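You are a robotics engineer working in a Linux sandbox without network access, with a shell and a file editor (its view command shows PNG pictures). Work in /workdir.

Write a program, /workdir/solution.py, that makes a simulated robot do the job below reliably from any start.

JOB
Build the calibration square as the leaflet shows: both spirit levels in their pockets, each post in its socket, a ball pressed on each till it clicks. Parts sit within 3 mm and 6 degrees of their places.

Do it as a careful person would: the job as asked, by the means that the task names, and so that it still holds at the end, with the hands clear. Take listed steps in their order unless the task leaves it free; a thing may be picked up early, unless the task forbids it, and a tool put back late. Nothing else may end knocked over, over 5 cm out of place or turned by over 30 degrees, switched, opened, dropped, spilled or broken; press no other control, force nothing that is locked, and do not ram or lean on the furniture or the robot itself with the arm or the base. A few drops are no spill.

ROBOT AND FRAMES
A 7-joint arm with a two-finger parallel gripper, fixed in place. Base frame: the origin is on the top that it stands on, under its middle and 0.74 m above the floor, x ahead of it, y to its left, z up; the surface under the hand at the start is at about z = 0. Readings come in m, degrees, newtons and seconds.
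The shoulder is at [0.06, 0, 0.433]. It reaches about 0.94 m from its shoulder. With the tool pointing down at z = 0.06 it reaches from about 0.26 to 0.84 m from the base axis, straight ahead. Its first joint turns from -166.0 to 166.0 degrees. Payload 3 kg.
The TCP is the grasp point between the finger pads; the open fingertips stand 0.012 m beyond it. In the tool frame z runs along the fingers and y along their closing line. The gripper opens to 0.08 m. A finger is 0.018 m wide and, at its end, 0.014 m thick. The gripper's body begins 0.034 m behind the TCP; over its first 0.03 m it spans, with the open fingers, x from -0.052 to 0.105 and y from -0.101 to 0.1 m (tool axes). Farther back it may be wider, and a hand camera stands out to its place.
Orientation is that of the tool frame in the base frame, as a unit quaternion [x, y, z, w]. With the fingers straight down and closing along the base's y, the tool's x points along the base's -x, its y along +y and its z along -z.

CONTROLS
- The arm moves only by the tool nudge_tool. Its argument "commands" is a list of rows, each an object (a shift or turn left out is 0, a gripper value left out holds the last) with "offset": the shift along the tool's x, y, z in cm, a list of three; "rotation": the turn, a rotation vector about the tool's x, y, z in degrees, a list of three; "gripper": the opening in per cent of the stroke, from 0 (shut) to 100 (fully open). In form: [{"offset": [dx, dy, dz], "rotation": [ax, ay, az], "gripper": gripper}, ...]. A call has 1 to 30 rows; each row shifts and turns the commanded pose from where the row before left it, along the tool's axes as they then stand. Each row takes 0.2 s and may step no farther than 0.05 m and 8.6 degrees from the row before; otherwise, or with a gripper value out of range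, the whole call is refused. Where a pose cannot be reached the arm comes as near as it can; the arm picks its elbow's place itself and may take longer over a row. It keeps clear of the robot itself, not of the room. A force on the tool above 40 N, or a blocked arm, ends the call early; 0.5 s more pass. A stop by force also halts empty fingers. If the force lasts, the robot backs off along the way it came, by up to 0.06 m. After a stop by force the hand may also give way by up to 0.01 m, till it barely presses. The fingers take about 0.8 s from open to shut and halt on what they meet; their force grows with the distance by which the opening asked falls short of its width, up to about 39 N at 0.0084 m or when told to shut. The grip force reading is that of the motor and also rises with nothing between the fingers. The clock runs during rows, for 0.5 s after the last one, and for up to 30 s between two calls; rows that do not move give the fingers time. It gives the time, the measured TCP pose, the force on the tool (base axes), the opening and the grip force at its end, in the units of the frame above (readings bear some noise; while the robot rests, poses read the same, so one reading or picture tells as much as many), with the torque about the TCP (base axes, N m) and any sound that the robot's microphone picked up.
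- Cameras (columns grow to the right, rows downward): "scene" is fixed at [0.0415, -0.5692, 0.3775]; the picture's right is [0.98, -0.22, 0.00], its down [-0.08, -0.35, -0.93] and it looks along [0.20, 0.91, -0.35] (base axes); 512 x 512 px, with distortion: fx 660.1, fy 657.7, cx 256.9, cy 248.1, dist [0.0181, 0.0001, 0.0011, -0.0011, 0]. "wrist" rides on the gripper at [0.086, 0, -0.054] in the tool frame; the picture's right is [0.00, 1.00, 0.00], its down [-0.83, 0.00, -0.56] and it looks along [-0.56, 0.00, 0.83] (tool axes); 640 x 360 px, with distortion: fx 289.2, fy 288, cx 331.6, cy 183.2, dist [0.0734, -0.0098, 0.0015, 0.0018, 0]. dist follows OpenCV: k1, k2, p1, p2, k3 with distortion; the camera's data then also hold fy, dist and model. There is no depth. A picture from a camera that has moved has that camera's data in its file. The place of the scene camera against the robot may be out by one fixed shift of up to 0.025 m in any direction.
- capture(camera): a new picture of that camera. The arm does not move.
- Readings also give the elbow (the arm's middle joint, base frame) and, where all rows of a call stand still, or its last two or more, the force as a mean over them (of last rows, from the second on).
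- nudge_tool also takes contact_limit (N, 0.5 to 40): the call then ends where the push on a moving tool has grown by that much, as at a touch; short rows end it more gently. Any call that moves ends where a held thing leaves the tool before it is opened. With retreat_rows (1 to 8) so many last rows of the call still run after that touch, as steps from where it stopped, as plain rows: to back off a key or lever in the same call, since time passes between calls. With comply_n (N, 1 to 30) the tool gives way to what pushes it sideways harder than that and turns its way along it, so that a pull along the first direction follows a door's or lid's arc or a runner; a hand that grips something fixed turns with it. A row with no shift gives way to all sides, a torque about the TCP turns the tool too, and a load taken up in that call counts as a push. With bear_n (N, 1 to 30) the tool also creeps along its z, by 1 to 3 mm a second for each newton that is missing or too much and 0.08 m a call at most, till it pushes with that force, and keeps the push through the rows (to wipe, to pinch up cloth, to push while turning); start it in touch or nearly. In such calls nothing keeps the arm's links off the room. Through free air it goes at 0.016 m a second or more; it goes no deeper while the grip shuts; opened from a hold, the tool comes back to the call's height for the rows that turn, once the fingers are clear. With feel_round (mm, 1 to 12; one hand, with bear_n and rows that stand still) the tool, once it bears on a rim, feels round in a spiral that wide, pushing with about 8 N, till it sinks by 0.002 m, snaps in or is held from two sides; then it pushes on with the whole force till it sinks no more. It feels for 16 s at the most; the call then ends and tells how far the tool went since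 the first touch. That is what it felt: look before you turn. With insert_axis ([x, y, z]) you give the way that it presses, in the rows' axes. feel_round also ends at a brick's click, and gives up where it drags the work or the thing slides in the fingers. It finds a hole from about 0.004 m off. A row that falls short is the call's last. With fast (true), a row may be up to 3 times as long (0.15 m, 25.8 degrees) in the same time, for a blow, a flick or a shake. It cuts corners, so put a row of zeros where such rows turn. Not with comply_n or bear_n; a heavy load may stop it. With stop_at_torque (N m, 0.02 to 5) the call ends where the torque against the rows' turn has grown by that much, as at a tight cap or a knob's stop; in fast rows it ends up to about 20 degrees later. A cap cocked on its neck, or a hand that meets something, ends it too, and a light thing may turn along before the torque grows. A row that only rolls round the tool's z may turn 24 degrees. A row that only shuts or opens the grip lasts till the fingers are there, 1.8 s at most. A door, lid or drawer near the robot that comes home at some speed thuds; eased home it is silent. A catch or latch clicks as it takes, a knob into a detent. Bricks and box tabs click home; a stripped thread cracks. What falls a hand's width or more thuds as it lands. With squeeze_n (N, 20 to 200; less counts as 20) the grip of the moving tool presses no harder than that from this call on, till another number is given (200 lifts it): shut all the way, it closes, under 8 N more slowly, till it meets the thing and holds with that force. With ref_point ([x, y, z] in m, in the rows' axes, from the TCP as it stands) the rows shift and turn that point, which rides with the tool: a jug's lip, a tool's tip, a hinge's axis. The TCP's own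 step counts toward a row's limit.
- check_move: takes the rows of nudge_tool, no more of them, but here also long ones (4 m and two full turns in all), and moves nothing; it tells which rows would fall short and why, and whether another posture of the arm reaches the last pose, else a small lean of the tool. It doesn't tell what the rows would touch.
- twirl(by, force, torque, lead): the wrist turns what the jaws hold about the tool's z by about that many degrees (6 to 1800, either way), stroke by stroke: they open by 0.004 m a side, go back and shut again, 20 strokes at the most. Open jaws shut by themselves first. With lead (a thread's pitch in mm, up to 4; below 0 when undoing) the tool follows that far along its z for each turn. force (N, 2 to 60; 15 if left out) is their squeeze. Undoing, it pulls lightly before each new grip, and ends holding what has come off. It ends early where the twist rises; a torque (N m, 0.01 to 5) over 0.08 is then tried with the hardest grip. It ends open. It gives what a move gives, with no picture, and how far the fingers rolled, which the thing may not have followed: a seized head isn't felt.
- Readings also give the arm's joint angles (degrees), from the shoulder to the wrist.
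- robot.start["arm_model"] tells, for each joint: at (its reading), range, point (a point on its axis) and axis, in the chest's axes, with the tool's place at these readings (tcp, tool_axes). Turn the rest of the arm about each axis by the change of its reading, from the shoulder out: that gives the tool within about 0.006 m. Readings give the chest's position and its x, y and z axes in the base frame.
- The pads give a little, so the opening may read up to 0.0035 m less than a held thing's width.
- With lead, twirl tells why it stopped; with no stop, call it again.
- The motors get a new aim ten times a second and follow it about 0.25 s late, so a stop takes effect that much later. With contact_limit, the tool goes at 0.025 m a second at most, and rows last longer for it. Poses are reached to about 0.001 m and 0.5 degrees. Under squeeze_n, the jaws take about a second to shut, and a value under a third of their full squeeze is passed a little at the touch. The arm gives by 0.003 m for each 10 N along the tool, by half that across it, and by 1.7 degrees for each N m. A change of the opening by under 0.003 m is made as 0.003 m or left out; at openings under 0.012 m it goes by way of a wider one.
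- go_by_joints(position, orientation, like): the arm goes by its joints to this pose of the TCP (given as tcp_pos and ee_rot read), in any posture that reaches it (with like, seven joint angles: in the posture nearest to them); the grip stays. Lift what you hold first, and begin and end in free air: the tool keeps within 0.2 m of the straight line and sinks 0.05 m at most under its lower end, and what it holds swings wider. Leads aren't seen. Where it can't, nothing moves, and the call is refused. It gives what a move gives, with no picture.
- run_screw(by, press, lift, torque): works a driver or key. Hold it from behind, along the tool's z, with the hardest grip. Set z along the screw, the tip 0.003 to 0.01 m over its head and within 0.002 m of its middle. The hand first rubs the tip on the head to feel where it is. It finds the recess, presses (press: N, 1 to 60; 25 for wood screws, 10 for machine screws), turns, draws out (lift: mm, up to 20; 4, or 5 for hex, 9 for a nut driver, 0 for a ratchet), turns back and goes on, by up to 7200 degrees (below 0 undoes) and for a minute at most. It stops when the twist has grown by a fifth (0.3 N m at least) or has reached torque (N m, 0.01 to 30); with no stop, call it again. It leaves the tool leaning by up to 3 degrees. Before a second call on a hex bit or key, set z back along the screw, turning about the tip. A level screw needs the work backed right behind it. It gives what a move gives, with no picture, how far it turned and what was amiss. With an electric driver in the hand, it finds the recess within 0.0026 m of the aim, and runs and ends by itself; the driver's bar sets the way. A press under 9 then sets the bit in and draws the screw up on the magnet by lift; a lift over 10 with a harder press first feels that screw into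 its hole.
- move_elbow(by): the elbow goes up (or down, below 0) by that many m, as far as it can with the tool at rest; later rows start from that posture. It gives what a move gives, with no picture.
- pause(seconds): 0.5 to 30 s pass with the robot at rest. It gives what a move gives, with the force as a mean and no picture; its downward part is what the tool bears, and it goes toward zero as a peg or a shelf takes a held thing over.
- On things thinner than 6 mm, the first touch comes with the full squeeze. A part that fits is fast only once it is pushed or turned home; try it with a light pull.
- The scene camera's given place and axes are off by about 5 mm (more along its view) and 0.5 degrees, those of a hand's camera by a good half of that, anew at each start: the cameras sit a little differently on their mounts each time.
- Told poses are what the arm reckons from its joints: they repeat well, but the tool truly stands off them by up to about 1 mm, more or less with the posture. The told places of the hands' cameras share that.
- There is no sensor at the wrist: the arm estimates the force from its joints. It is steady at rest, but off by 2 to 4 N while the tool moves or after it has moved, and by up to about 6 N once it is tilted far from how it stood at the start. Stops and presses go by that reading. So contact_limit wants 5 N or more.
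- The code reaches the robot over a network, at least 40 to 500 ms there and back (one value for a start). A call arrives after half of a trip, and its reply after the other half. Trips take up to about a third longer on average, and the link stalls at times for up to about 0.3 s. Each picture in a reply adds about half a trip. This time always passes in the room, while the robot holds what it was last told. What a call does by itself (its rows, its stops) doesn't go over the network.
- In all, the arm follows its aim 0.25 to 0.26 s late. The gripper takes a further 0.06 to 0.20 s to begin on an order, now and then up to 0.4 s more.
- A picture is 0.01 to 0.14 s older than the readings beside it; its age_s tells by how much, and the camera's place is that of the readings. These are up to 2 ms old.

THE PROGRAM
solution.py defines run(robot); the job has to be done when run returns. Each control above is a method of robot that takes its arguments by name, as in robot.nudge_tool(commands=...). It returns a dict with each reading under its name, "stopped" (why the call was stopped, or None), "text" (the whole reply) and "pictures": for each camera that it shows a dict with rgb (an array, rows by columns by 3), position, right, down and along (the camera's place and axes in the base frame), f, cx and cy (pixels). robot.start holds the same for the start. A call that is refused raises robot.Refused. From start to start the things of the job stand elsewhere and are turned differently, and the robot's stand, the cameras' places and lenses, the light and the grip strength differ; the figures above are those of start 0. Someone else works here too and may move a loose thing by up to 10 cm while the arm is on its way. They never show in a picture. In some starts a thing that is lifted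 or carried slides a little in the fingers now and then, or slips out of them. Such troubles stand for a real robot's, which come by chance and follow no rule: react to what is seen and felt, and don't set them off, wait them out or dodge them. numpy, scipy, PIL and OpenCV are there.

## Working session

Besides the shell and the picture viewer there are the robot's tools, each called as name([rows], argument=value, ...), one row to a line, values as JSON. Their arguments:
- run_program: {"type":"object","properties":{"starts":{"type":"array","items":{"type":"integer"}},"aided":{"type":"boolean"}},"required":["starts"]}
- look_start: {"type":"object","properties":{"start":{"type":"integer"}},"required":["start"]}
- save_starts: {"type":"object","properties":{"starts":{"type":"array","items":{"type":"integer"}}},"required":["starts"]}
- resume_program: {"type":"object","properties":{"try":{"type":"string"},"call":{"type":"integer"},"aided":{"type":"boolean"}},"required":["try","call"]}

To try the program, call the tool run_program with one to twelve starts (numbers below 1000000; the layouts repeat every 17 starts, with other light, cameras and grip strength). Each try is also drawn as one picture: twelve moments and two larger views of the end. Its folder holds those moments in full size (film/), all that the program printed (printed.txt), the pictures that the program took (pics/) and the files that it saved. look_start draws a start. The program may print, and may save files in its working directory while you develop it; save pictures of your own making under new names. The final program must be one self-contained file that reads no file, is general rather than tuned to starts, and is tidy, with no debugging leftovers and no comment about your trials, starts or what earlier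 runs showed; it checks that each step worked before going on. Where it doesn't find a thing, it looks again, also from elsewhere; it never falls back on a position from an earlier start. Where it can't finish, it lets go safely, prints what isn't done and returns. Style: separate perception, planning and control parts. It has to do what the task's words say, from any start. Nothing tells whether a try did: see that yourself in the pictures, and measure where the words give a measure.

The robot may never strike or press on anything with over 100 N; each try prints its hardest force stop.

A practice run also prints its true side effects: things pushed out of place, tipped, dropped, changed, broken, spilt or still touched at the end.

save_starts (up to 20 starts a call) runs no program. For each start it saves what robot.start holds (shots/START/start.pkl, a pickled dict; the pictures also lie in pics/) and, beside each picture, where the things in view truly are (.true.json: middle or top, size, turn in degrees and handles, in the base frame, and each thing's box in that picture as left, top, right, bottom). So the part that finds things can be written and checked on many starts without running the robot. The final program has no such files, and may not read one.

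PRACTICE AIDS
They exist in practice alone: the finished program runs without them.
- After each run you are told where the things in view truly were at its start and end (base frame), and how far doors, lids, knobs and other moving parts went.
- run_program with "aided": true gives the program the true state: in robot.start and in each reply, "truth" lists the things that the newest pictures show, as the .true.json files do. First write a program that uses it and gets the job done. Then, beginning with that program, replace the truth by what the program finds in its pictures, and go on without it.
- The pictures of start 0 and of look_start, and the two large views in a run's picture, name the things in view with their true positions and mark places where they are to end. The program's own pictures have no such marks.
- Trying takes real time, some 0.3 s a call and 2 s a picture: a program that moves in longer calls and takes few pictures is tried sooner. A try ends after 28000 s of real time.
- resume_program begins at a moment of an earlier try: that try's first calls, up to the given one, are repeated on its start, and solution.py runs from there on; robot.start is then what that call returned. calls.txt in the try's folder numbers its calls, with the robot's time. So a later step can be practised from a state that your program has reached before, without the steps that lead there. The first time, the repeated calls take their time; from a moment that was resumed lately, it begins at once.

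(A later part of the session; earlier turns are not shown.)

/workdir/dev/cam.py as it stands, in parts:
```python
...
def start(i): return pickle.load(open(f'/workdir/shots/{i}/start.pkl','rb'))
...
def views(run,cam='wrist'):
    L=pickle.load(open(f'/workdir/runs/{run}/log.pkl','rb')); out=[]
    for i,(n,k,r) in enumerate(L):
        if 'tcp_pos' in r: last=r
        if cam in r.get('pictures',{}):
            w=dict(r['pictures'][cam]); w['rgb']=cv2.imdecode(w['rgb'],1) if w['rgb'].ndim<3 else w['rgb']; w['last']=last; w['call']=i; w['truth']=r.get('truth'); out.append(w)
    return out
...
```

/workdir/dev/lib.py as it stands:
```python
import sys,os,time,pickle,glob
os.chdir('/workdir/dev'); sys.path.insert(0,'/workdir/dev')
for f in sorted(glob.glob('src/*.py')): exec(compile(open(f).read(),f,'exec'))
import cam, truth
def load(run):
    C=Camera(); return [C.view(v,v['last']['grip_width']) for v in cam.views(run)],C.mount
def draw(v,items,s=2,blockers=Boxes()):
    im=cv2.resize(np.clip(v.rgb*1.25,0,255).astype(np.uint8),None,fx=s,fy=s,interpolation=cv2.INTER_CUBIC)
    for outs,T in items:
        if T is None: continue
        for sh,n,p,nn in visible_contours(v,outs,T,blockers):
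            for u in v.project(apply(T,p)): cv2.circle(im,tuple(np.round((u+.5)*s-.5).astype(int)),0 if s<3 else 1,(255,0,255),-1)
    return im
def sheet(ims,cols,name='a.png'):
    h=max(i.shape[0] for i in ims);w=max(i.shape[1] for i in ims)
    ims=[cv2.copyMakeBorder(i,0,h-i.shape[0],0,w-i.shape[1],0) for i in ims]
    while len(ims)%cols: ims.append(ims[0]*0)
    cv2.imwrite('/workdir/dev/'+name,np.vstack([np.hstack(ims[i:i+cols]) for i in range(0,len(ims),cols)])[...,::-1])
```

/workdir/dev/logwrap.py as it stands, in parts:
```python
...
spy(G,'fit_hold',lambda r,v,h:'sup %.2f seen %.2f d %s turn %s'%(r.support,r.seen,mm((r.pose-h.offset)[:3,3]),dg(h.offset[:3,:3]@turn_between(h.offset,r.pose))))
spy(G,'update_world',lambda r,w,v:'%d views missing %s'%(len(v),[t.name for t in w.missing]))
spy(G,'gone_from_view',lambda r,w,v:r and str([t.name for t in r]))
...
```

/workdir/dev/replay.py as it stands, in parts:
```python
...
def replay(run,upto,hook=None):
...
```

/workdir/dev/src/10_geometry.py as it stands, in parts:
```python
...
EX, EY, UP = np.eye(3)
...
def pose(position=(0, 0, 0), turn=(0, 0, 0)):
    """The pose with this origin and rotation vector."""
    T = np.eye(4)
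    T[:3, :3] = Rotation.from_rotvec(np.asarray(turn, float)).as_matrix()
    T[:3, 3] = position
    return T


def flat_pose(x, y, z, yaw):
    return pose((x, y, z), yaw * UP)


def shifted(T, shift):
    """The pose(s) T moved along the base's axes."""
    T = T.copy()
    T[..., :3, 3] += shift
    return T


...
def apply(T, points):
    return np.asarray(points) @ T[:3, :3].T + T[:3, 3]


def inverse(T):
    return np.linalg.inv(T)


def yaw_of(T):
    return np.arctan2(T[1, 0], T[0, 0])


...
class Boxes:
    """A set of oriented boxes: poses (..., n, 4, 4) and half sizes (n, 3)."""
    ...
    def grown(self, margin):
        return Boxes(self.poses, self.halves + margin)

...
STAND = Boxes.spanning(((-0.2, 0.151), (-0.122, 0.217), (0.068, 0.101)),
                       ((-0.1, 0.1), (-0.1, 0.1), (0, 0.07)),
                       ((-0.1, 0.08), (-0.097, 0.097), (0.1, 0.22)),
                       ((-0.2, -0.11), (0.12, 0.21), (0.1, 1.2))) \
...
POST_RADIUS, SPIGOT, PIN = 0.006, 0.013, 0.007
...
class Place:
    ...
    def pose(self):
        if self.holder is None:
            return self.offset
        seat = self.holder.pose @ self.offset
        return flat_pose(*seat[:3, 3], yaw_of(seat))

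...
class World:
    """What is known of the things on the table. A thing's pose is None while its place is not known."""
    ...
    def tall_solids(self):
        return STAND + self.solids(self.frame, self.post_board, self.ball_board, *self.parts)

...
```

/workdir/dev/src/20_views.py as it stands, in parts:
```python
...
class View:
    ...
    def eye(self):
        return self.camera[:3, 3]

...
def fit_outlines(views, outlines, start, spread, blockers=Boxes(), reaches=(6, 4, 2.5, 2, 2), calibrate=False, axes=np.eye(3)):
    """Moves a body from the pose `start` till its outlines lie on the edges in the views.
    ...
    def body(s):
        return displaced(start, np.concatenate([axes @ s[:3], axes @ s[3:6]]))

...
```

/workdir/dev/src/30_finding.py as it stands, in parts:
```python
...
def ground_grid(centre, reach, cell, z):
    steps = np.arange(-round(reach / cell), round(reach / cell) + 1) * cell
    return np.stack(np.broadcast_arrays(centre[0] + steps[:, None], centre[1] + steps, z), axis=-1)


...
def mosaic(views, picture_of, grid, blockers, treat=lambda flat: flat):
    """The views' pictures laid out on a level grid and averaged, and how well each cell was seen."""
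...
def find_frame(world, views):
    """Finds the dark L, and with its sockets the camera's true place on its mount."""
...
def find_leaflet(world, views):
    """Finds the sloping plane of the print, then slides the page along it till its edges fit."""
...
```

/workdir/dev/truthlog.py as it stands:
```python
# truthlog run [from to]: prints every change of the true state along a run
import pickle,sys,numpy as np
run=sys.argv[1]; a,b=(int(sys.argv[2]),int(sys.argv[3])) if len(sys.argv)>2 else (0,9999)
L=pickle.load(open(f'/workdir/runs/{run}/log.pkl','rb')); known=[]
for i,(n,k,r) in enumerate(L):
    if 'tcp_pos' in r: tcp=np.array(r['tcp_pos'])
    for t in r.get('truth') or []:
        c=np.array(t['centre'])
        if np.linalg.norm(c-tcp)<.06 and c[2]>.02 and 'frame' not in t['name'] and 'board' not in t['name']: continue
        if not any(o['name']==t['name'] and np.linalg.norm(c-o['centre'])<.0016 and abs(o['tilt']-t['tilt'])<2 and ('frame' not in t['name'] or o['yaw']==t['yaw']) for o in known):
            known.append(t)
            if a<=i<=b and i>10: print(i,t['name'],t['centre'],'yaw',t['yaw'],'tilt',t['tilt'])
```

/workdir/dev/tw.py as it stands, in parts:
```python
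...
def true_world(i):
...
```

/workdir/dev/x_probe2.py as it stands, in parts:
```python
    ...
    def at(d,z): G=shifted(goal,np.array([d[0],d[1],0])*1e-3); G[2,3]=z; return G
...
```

```bash
cd /workdir/dev
cat > r1.py <<'E'
from replay import *
import lib,pickle
def hook(G,R):
    f=G['update_world']
    def g(w,v):
        f(w,v); print(R.i,len(v),[(t.name[:6],None if t.pose is None else (t.pose[:3,3]*1e3).round().astype(int).tolist(),) +((int(np.degrees(G['lean_of'](t.pose))),) if t.pose is not None and G['lean_of'](t.pose)>.1 else ()) for t in w.parts if t.kind=='ball' or t.pose is None])
    G['update_world']=g
G,J,V,L=replay('010_start12',440,hook)
W=J.world
pickle.dump({k:v.mount for k,v in V.items()},open('/tmp/m.pkl','wb'))
ks=[4,8,13,15,17,19,412,415,431,439]
ims=[lib.draw(V[k],[(t.outlines,t.pose) for t in W.balls],s=1) for k in ks if k in V]
print(sorted(V)[-12:])
lib.sheet(ims,2)
E
OMP_NUM_THREADS=1 python r1.py
```

```text
10 5 [('blue p', None), ('ball', [521, 337, 10], 64), ('ball', [-219, 695, 10]), ('ball', None), ('ball', None)]
17 8 [('blue p', None), ('ball', [517, 337, 10]), ('ball', [-219, 695, 10]), ('ball', [660, 364, 10]), ('ball', [727, 392, 10])]
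25 11 [('blue p', None), ('ball', [517, 336, 10]), ('ball', [-219, 695, 10]), ('ball', [659, 363, 10]), ('ball', [726, 391, 10])]
34 14 [('blue p', None), ('ball', [517, 336, 10]), ('ball', [-210, 697, 10]), ('ball', [659, 363, 10]), ('ball', [726, 391, 10])]
44 17 [('blue p', None), ('ball', [518, 335, 10]), ('ball', [-209, 697, 10]), ('ball', [659, 363, 10]), ('ball', [727, 391, 10])]
55 20 [('blue p', None), ('ball', [518, 335, 10]), ('ball', [-212, 697, 10]), ('ball', [660, 363, 10]), ('ball', [727, 391, 10])]
65 23 [('blue p', None), ('ball', [518, 335, 10]), ('ball', [-214, 696, 10]), ('ball', [659, 363, 10]), ('ball', [727, 391, 10])]
At the red post: the red post did not go in.
136 4 [('red po', None), ('blue p', None), ('ball', [520, 334, 10]), ('ball', [-214, 696, 10]), ('ball', [662, 361, 10]), ('ball', [727, 391, 10])]
At the yellow post: the hand met something on its way down.
163 4 [('ball', [519, 335, 10]), ('ball', [-214, 696, 10]), ('ball', [662, 361, 10]), ('ball', [727, 391, 10])]
At the ball on the red post: the ball is not where it seemed to be.
248 4 [('ball', [634, 126, 10], 64), ('ball', [-214, 696, 10]), ('ball', [661, 362, 10], 64), ('ball', [728, 390, 10])]
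At the ball on the red post: the ball did not go in.
277 4 [('spirit', None), ('ball', [633, 128, 10]), ('ball', [-214, 696, 10]), ('ball', [659, 363, 10]), ('ball', None)]
285 7 [('ball', [633, 129, 10]), ('ball', [-214, 696, 10]), ('ball', [659, 364, 10]), ('ball', None)]
306 4 [('ball', [633, 129, 10]), ('ball', [-214, 696, 10]), ('ball', [659, 364, 10]), ('ball', [-100, 523, 12])]
At the level in the long arm: the fingers did not shut on the spirit level.
327 4 [('ball', [633, 128, 10]), ('ball', [-214, 696, 10]), ('ball', [659, 364, 10], 64), ('ball', [-100, 523, 12])]
358 4 [('ball', [633, 127, 10]), ('ball', [-214, 696, 10]), ('ball', [659, 363, 10]), ('ball', [-100, 523, 12])]
At the ball on the green post: the ball is turned otherwise than it seemed.
424 4 [('ball', [635, 127, 10], 64), ('ball', [-214, 696, 10]), ('ball', [660, 363, 11], 63), ('ball', [258, 125, 75])]
At the ball on the green post: there is no free route.
433 4 [('ball', [635, 127, 10], 63), ('ball', [-214, 696, 10]), ('ball', [661, 362, 11], 64), ('ball', [258, 125, 74])]
[405, 412, 415, 418, 420, 422, 424, 427, 429, 431, 433, 439]
```

View /workdir/dev/a.png

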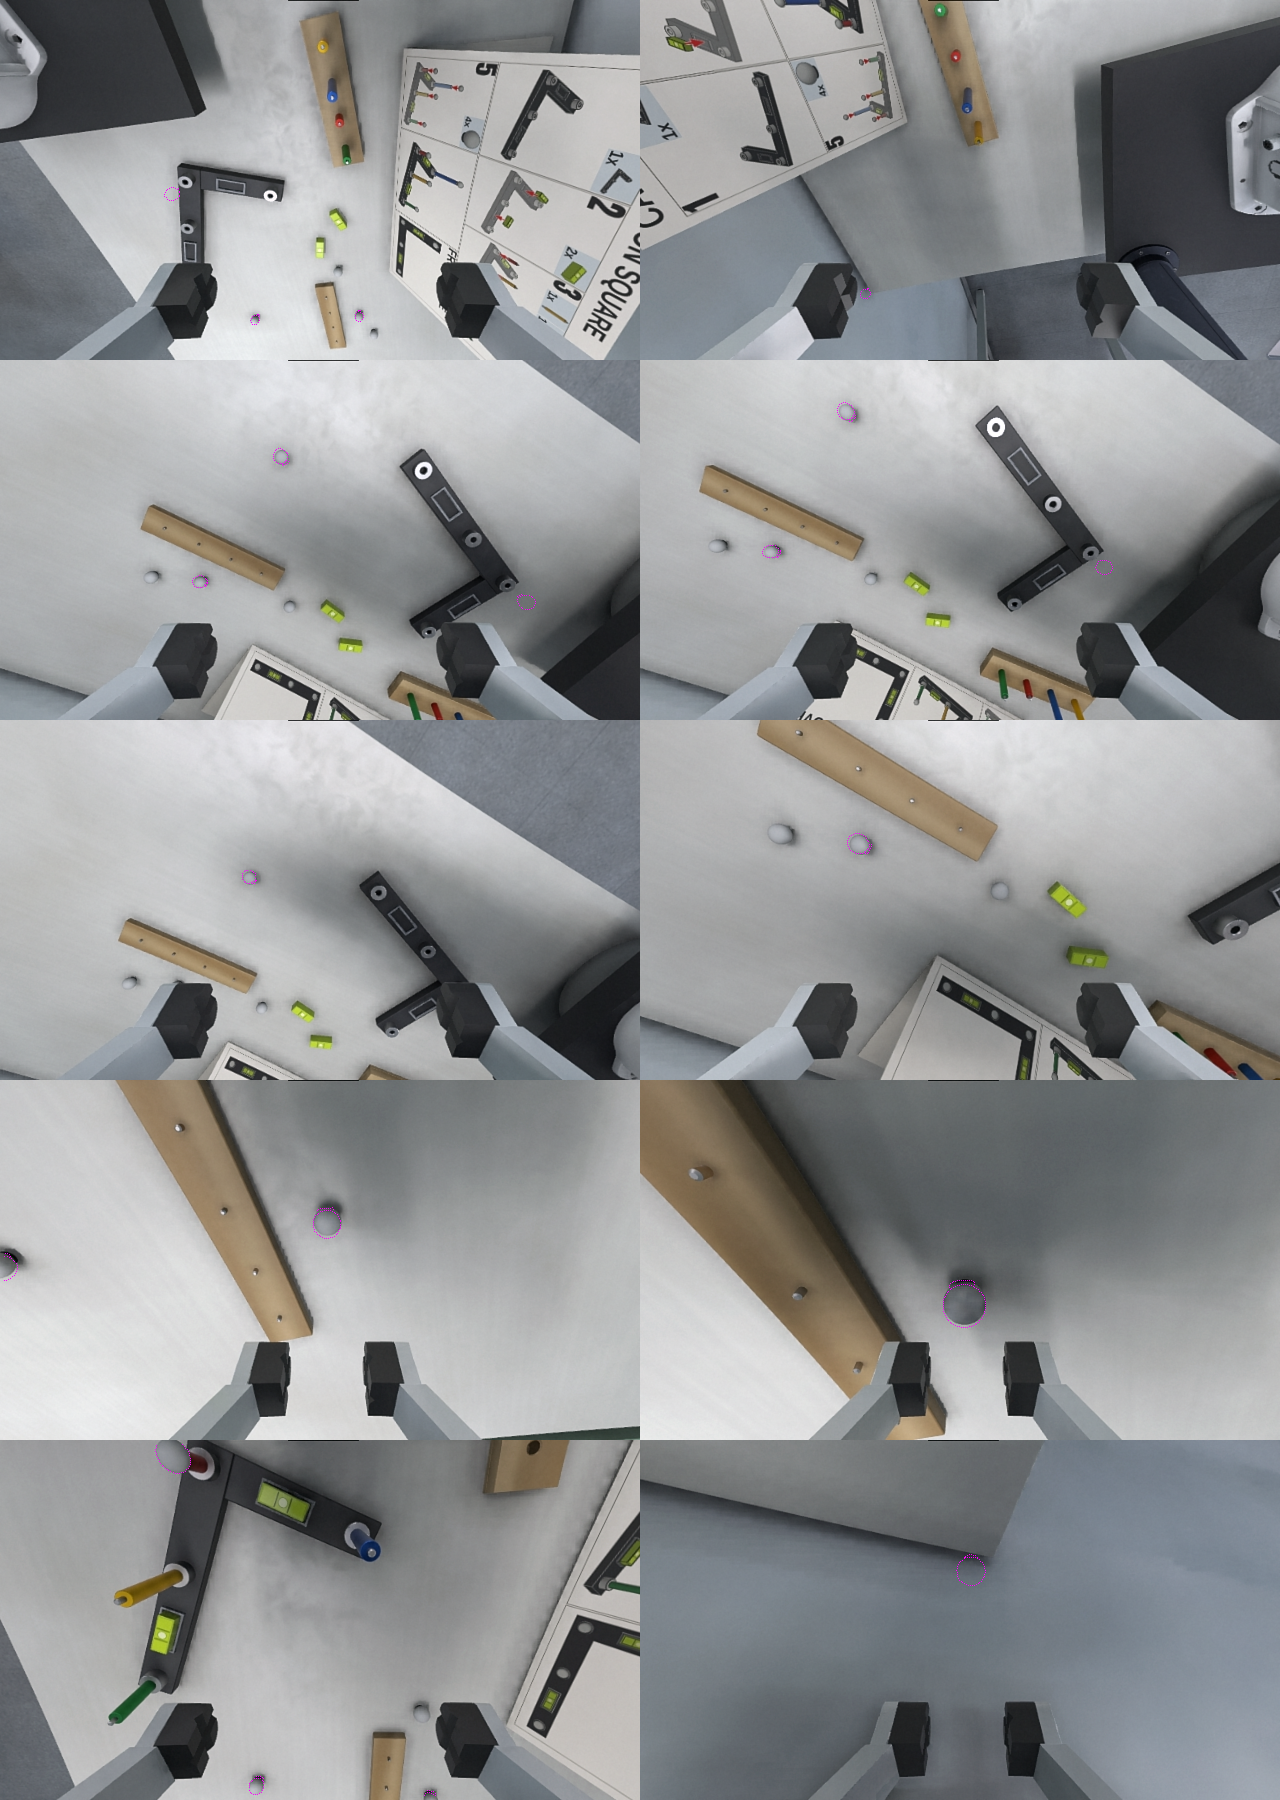

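```bash
cd /workdir/dev; cat > ds.py <<'E'
# dataset(run): views with the mount calibrated on the survey, each with the truth that held then
from lib import *
import json
def survey_count(V):
    for i,v in enumerate(V):
        if v['last']['grip_width']<.07: return i
    return len(V)
def dataset(run):
    raw=cam.views(run); V,m=load(run); f=f'/workdir/runs/{run}/world.pkl'
    if not os.path.exists(f):
        W=World(); n=survey_count(raw)
        for k in sorted({min(n,5),min(n,8),min(n,11),n}):
            if W.frame.pose is None: find_frame(W,V[:k])
            else: W.frame.pose=fit_outlines(V[:k],W.frame.outlines,W.frame.pose,[0.004,0.004,0.0003,0,0,0.03],STAND,(5,3,2),calibrate=True).pose
        pickle.dump(m.copy(),open(f,'wb'))
    m[:]=pickle.load(open(f,'rb'))
    for v,r in zip(V,raw): v.truth=r['truth']; v.call=r['call']; v.width=r['last']['grip_width']
    return V
def world_of(v,s):
    """the true world at a view: layout, overridden by the view's truth"""
    from tw import true_world
    W=true_world(s)
    if not v.truth: return W
    lv=list(W.levels); bl=list(W.balls)
    for p in W.parts: p.pose=None
    for t in v.truth:
        c=np.array(t['centre']); a=np.radians(t['yaw']); n=t['name']; T=flat_pose(c[0],c[1],0,a)
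        if 'frame' in n: W.frame.pose=T@pose((-.11,-.0675,0))
        elif n=='ball board': W.ball_board.pose=T
        elif n=='post board': W.post_board.pose=T
        elif 'level' in n: lv.pop().pose=shifted(T,c[2]*UP)
        elif 'marker' in n: b=bl.pop(); b.pose=pose((c[0],c[1],c[2]+.0005)); b.tilt=t['tilt']
        elif 'post' in n and t['tilt']<8: p=W.posts[n.split()[0]]; p.pose=pose((c[0],c[1],t['foot_top_z'][0]+SPIGOT))
    return W
RUNS=[os.path.basename(r) for a in ('007*','009*','010*') for r in sorted(glob.glob('/workdir/runs/'+a))]
if __name__=='__main__':
    from multiprocessing import Pool
    def job(r): V=dataset(r); return r,len(V),sum(v.truth is not None for v in V),(V[0].mount*1e3).round(1)
    for o in Pool(2).imap(job,sys.argv[1:] or RUNS): print(*o)
E
OMP_NUM_THREADS=1 python ds.py; cat > t9.py <<'E'
from tw import *
import matplotlib; matplotlib.use('Agg'); import matplotlib.pyplot as plt
f,ax=plt.subplots(1,2,figsize=(16,8))
for i in range(17):
    W=true_world(i)
    for a,T in zip(ax,(np.eye(4),inverse(W.leaflet.pose))):
        for t in W.things:
            if t.pose is None: continue
            if t.kind in('leaflet',): q=apply(T@t.pose,[(-.21,0,0),(.21,0,0)]); a.plot(q[:,0],q[:,1],'k',lw=.5)
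            else: p=apply(T,t.middle); a.plot(p[0],p[1],{'ball':'ko','level':'gs','post':'r.','board':'y*','frame':'b+'}[t.kind],ms=4)
        p=apply(T,(0,0,0)); a.plot(p[0],p[1],'mx'); a.set_aspect('equal'); a.grid(True)
plt.tight_layout(); plt.savefig('b.png',dpi=80)
E
python t9.py
```

```text
007_start1 9 9 [  4.1  -1.3   6.8  -3.8 -11.5  -2.9]
007_start5 9 9 [ 2.5  0.1  5.1 -0.1  3.2  2.1]
007_start8 11 11 [-1.3  4.3  5.7  0.6  5.5 -1.8]
007_start9 7 7 [ 0.4  0.6  1.   0.9 -1.4  0. ]
009_start17 17 0 [ 3.8  1.5  0.6  4.5 -3.   1.6]
009_start18 17 0 [ 0.1 -0.4 -0.  -3.1  1.1 -5.7]
009_start19 17 0 [-1.2  0.8 -3.1 -1.8 -0.7  1.2]
009_start20 17 0 [-0.5 -0.  -5.9  0.9  1.6 -4.6]
009_start21 17 0 [-1.5  0.  -4.  -2.2  3.5 -4.8]
009_start22 17 0 [-2.1  0.2 -5.8 -5.3 -4.1 -0.1]
009_start23 17 0 [-1.8 -2.8  4.8 -9.6  0.1 -0.3]
009_start24 17 0 [ 0.8 -0.9  0.1 -1.9  4.8  1.8]
009_start25 17 0 [ 0.4 -0.1 -2.2 -3.6 -0.2 -0.3]
010_start11 313 313 [-0.1  0.9  3.7 -2.4  1.3 11.5]
010_start12 326 326 [-0.4 -2.2 -6.6  6.5  2.7 -4.8]Traceback (most recent call last):
  File "/workdir/dev/t9.py", line 2, in <module>
    import matplotlib; matplotlib.use('Agg'); import matplotlib.pyplot as plt
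    ^^^^^^^^^^^^^^^^^
ModuleNotFoundError: No module named 'matplotlib'
```

View /workdir/dev/b.png

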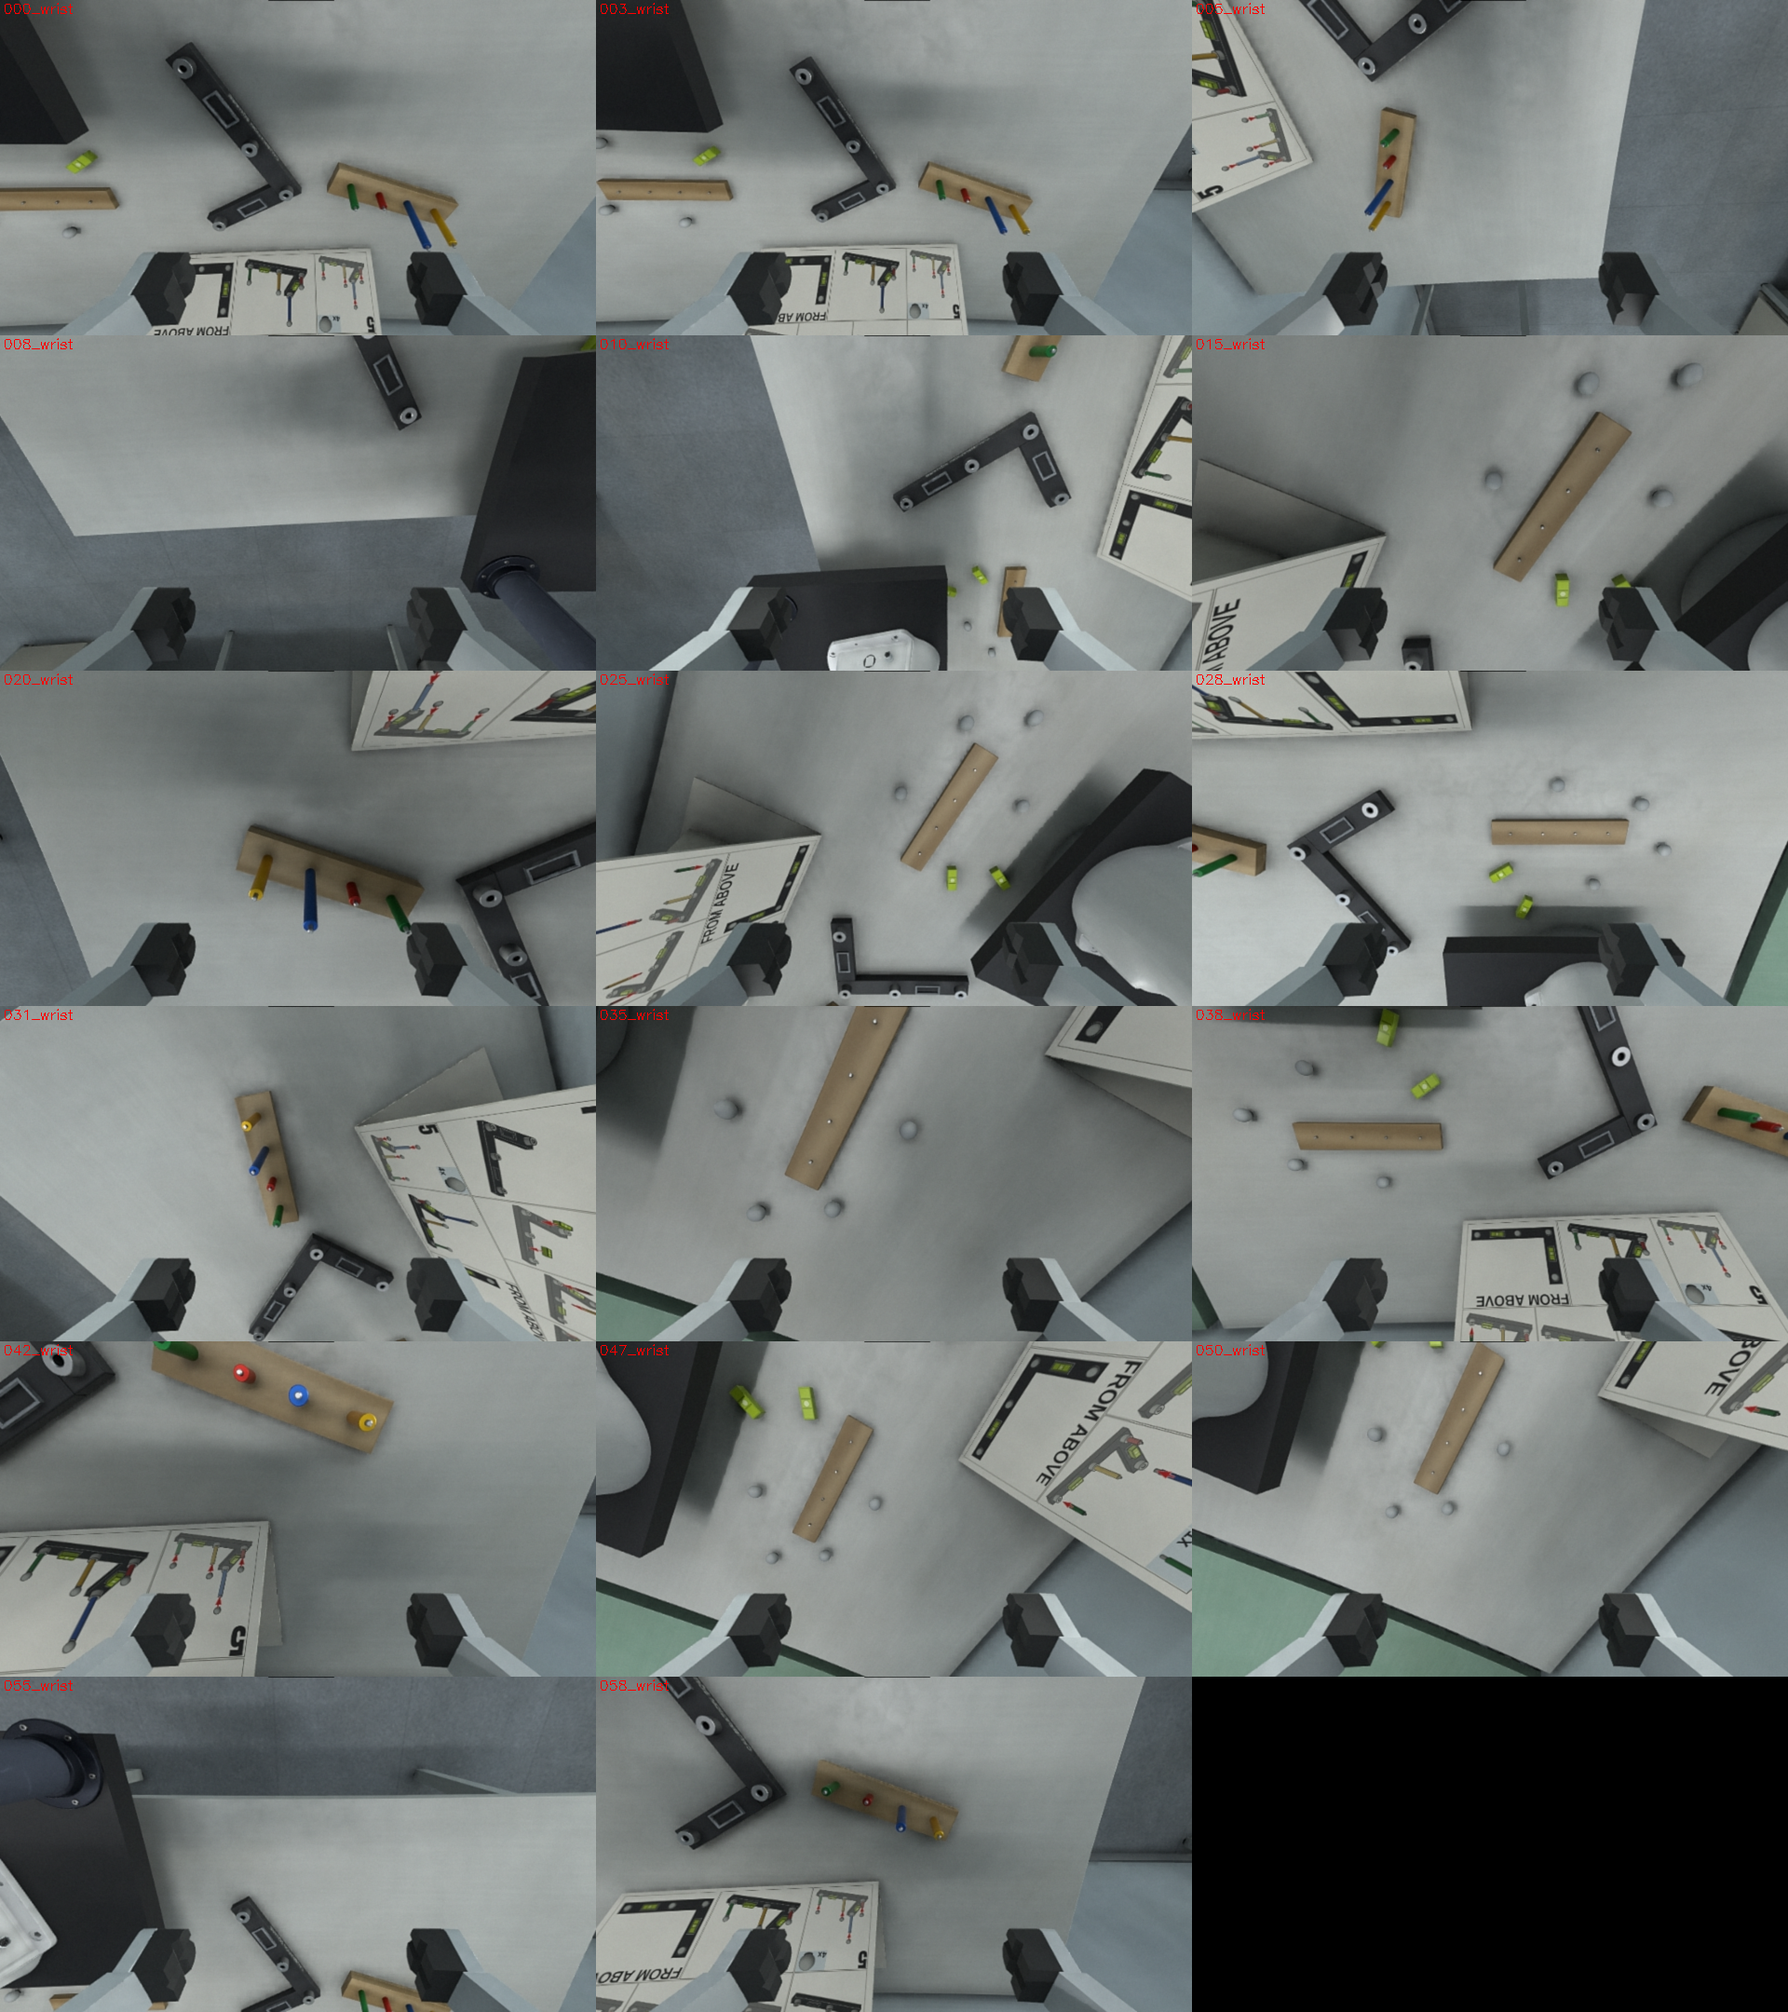

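```bash
cd /workdir/dev; cat > t9.py <<'E'
from tw import *
for i in range(17):
    W=true_world(i); T=inverse(W.leaflet.pose)
    P=np.array([apply(T,t.middle) for t in W.parts if t.pose is not None])
    bb=max(np.linalg.norm(b.middle-W.ball_board.middle) for b in W.balls if b.pose is not None)
    print(i,'leaflet',W.leaflet.pose[:2,3].round(2),'yaw %4.0f'%np.degrees(yaw_of(W.leaflet.pose)),'boards yaw %4.0f %4.0f'%tuple((np.degrees(yaw_of(b.pose))+90)%180-90 for b in (W.post_board,W.ball_board)),'parts x %.2f %.2f y %.2f %.2f'%(P[:,0].min(),P[:,0].max(),P[:,1].min(),P[:,1].max()),'robot',apply(T,(0,0,0))[:2].round(2),'frame',apply(T,W.frame.pose[:3,3])[:2].round(2),'ball-board %.2f'%bb,'tcp0',np.round(cam.start(i)['tcp_pos'],2))
E
python t9.py; python - <<'E'
import pickle
L=pickle.load(open('/workdir/runs/010_start12/log.pkl','rb'))
for i in range(438,444): print(i,L[i][0],L[i][2].get('tcp_pos'),L[i][2].get('ee_rot'),L[i][2].get('ft_force'),L[i][2].get('stopped'))
E
```

```text
438 go_by_joints [-0.2041, 0.6597, 0.1283] [0.782, -0.599, -0.138, -0.105] [0.1, 0.2, 2.0] None
439 capture None None None None
440 check_move None None None None
441 nudge_tool [-0.2057, 0.6631, 0.1195] [0.782, -0.599, -0.139, -0.107] [1.3, -1.1, -0.2] stopped in row 2: the force on the tool changed by as much as was asked; the commanded pose now lies on the row's line, as far along as the tool got
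442 nudge_tool [-0.2056, 0.6583, 0.1275] [0.782, -0.599, -0.138, -0.105] [-0.2, 1.8, -0.8] None
443 nudge_tool [-0.2057, 0.6583, 0.1272] [0.782, -0.599, -0.138, -0.105] [-0.1, 1.8, -0.7] NoneTraceback (most recent call last):
    m, n = a.shape[-2:]
    ^^^^
ValueError: not enough values to unpack (expected 2, got 0)

During handling of the above exception, another exception occurred:

Traceback (most recent call last):
  File "/workdir/dev/t9.py", line 3, in <module>
    W=true_world(i); T=inverse(W.leaflet.pose)
                       ~~~~~~~^^^^^^^^^^^^^^^^
  File "src/10_geometry.py", line 58, in inverse
    return np.linalg.inv(T)
           ~~~~~~~~~~~~~^^^
numpy.linalg.LinAlgError: 0-dimensional array given. Array must be at least two-dimensional
```

```bash
cd /workdir/dev; sed -i 's/W=true_world(i); T=inverse/W=true_world(i)\n    if W.leaflet.pose is None or W.ball_board.pose is None or W.post_board.pose is None: print(i,"lacks",[t.name for t in W.missing]); continue\n    T=inverse/' t9.py; python t9.py
```

```text
0 lacks ['leaflet', 'ball board']
1 lacks ['ball board']
2 leaflet [0.49 0.43] yaw   -4 boards yaw  -35    0 parts x -0.44 0.28 y -0.31 0.01 robot [-0.46 -0.46] frame [-0.21 -0.13] ball-board 0.22 tcp0 [0.1  0.46 0.33]
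3 lacks ['post board']
4 lacks ['post board']
5 lacks ['post board']
6 lacks ['leaflet', 'ball board']
7 leaflet [0.65 0.01] yaw -136 boards yaw   61   45 parts x -0.40 0.40 y -0.32 -0.06 robot [ 0.48 -0.44] frame [-0.01 -0.37] ball-board 0.21 tcp0 [0.51 0.15 0.31]
8 leaflet [0.45 0.06] yaw   -3 boards yaw  -22    0 parts x -0.28 0.40 y -0.38 -0.10 robot [-0.44 -0.08] frame [ 0.13 -0.35] ball-board 0.19 tcp0 [ 0.48 -0.06  0.31]
9 lacks ['leaflet', 'ball board']
10 leaflet [ 0.56 -0.16] yaw -177 boards yaw   -5    0 parts x -0.35 0.34 y -0.38 -0.10 robot [ 0.55 -0.19] frame [ 0.02 -0.39] ball-board 0.18 tcp0 [0.37 0.31 0.25]
11 leaflet [0.38 0.42] yaw   13 boards yaw  -14   -2 parts x -0.33 0.34 y -0.39 -0.06 robot [-0.46 -0.33] frame [ 0.04 -0.29] ball-board 0.33 tcp0 [0.46 0.05 0.31]
12 leaflet [0.33 0.46] yaw   -6 boards yaw    3    0 parts x -0.22 0.40 y -0.30 -0.03 robot [-0.28 -0.49] frame [-0.03 -0.34] ball-board 0.17 tcp0 [0.15 0.37 0.24]
13 lacks ['leaflet', 'post board', 'ball board']
14 leaflet [0.3  0.43] yaw   -3 boards yaw  -11    0 parts x -0.26 0.45 y -0.28 0.05 robot [-0.28 -0.44] frame [ 0.01 -0.23] ball-board 0.17 tcp0 [0.1  0.49 0.35]
15 leaflet [ 0.43 -0.27] yaw -100 boards yaw  -59  -90 parts x -0.25 0.54 y -0.30 -0.03 robot [-0.19 -0.47] frame [ 0.02 -0.32] ball-board 0.17 tcp0 [ 0.23 -0.46  0.31]
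16 leaflet [0.46 0.4 ] yaw    7 boards yaw   -2   -7 parts x -0.30 0.37 y -0.43 -0.04 robot [-0.5  -0.34] frame [-0.07 -0.22] ball-board 0.30 tcp0 [0.45 0.33 0.34]
```

```bash
cd /workdir/dev; cat > t9.py <<'E'
from ds import *
def job(run):
    V=dataset(run); n=survey_count(cam.views(run)); V=V[:n]; W=World(); find_frame(W,V); find_leaflet(W,V)
    g=ground_grid((0,-.1),.9,.004,0); G=apply(W.leaflet.pose,g.reshape(-1,3)).reshape(g.shape)
    im=np.dstack([mosaic(V,lambda v:v.rgb[...,c].copy(),G,W.tall_solids().grown(-.0) if 0 else STAND+Boxes(W.leaflet.body.at(W.leaflet.pose).poses[:2],W.leaflet.body.halves[:2]))[0] for c in range(3)])
    im=np.ascontiguousarray(np.clip(im*1.2,0,255).astype(np.uint8).transpose(1,0,2)[::-1])
    px=lambda x,y:(int((x+.9)/.004),int((.8-y)/.004))
    for y in (0,.2,.27): cv2.line(im,px(-.9,y),px(.9,y),(255,0,0),1)
    cv2.putText(im,run,(5,15),0,.5,(255,255,0),1)
    return im[100:400]
from multiprocessing import Pool
sheet(Pool(2).map(job,RUNS[3:]),3)
E
OMP_NUM_THREADS=1 python t9.py
```

```text
multiprocessing.pool.RemoteTraceback: 
"""
Traceback (most recent call last):
  File "/workdir/dev/t9.py", line 4, in job
    g=ground_grid((0,-.1),.9,.004,0); G=apply(W.leaflet.pose,g.reshape(-1,3)).reshape(g.shape)
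                                        ~~~~~^^^^^^^^^^^^^^^^^^^^^^^^^^^^^^^^
  File "src/10_geometry.py", line 54, in apply
    return np.asarray(points) @ T[:3, :3].T + T[:3, 3]
                                ~^^^^^^^^
TypeError: 'NoneType' object is not subscriptable
"""

The above exception was the direct cause of the following exception:

Traceback (most recent call last):
  File "/workdir/dev/t9.py", line 12, in <module>
    sheet(Pool(2).map(job,RUNS[3:]),3)
          ~~~~~~~~~~~^^^^^^^^^^^^^^
TypeError: 'NoneType' object is not subscriptable
```

View /workdir/dev/a.png

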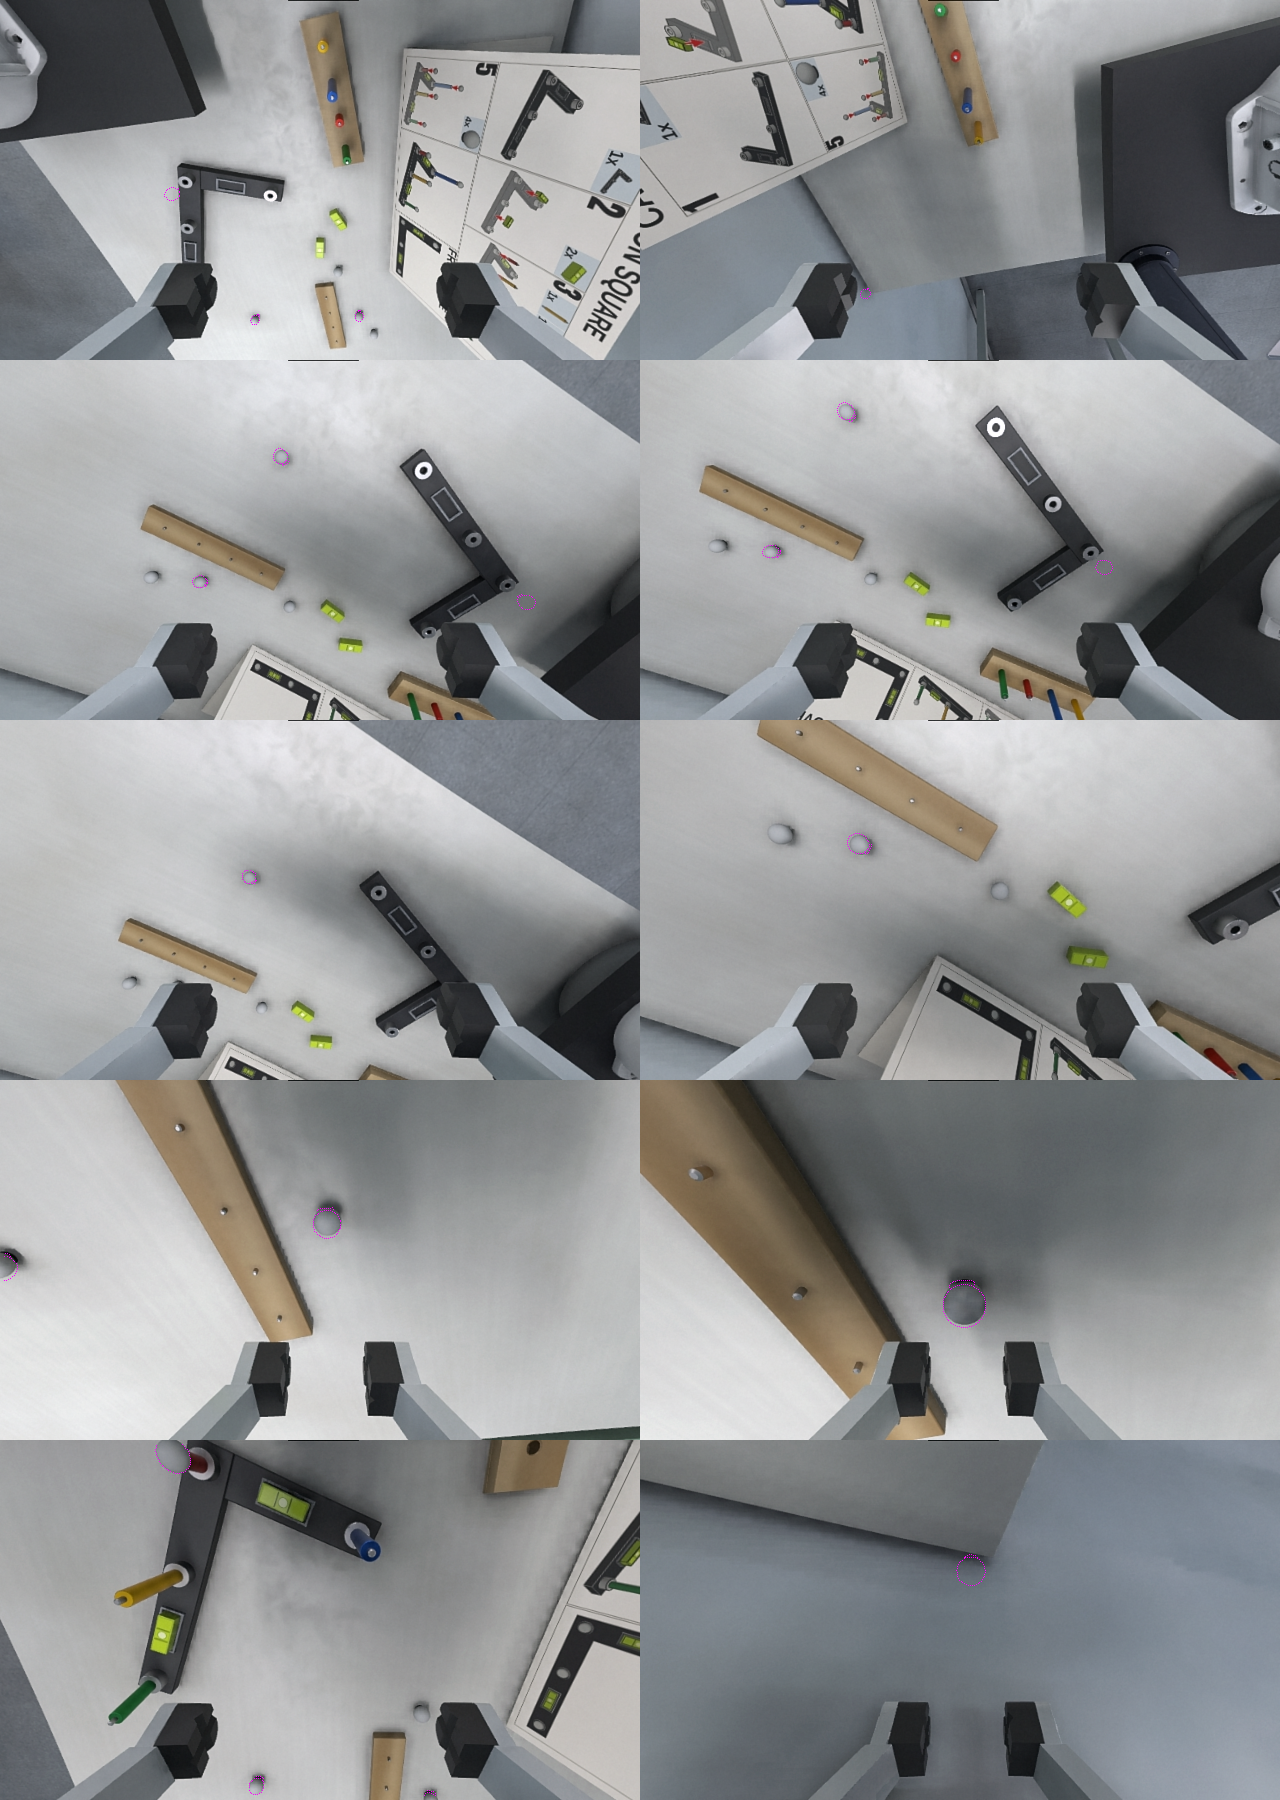

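```bash
cd /workdir/dev; sed -i 's/RUNS\[3:\]/RUNS[4:]/; s/find_leaflet(W,V)$/find_leaflet(W,V)\n    if W.leaflet.pose is None: print(run,"no leaflet"); return np.zeros((300,451,3),np.uint8)/' t9.py; OMP_NUM_THREADS=1 python t9.py 2>&1 | tail -3
```

```text
(no output)
```

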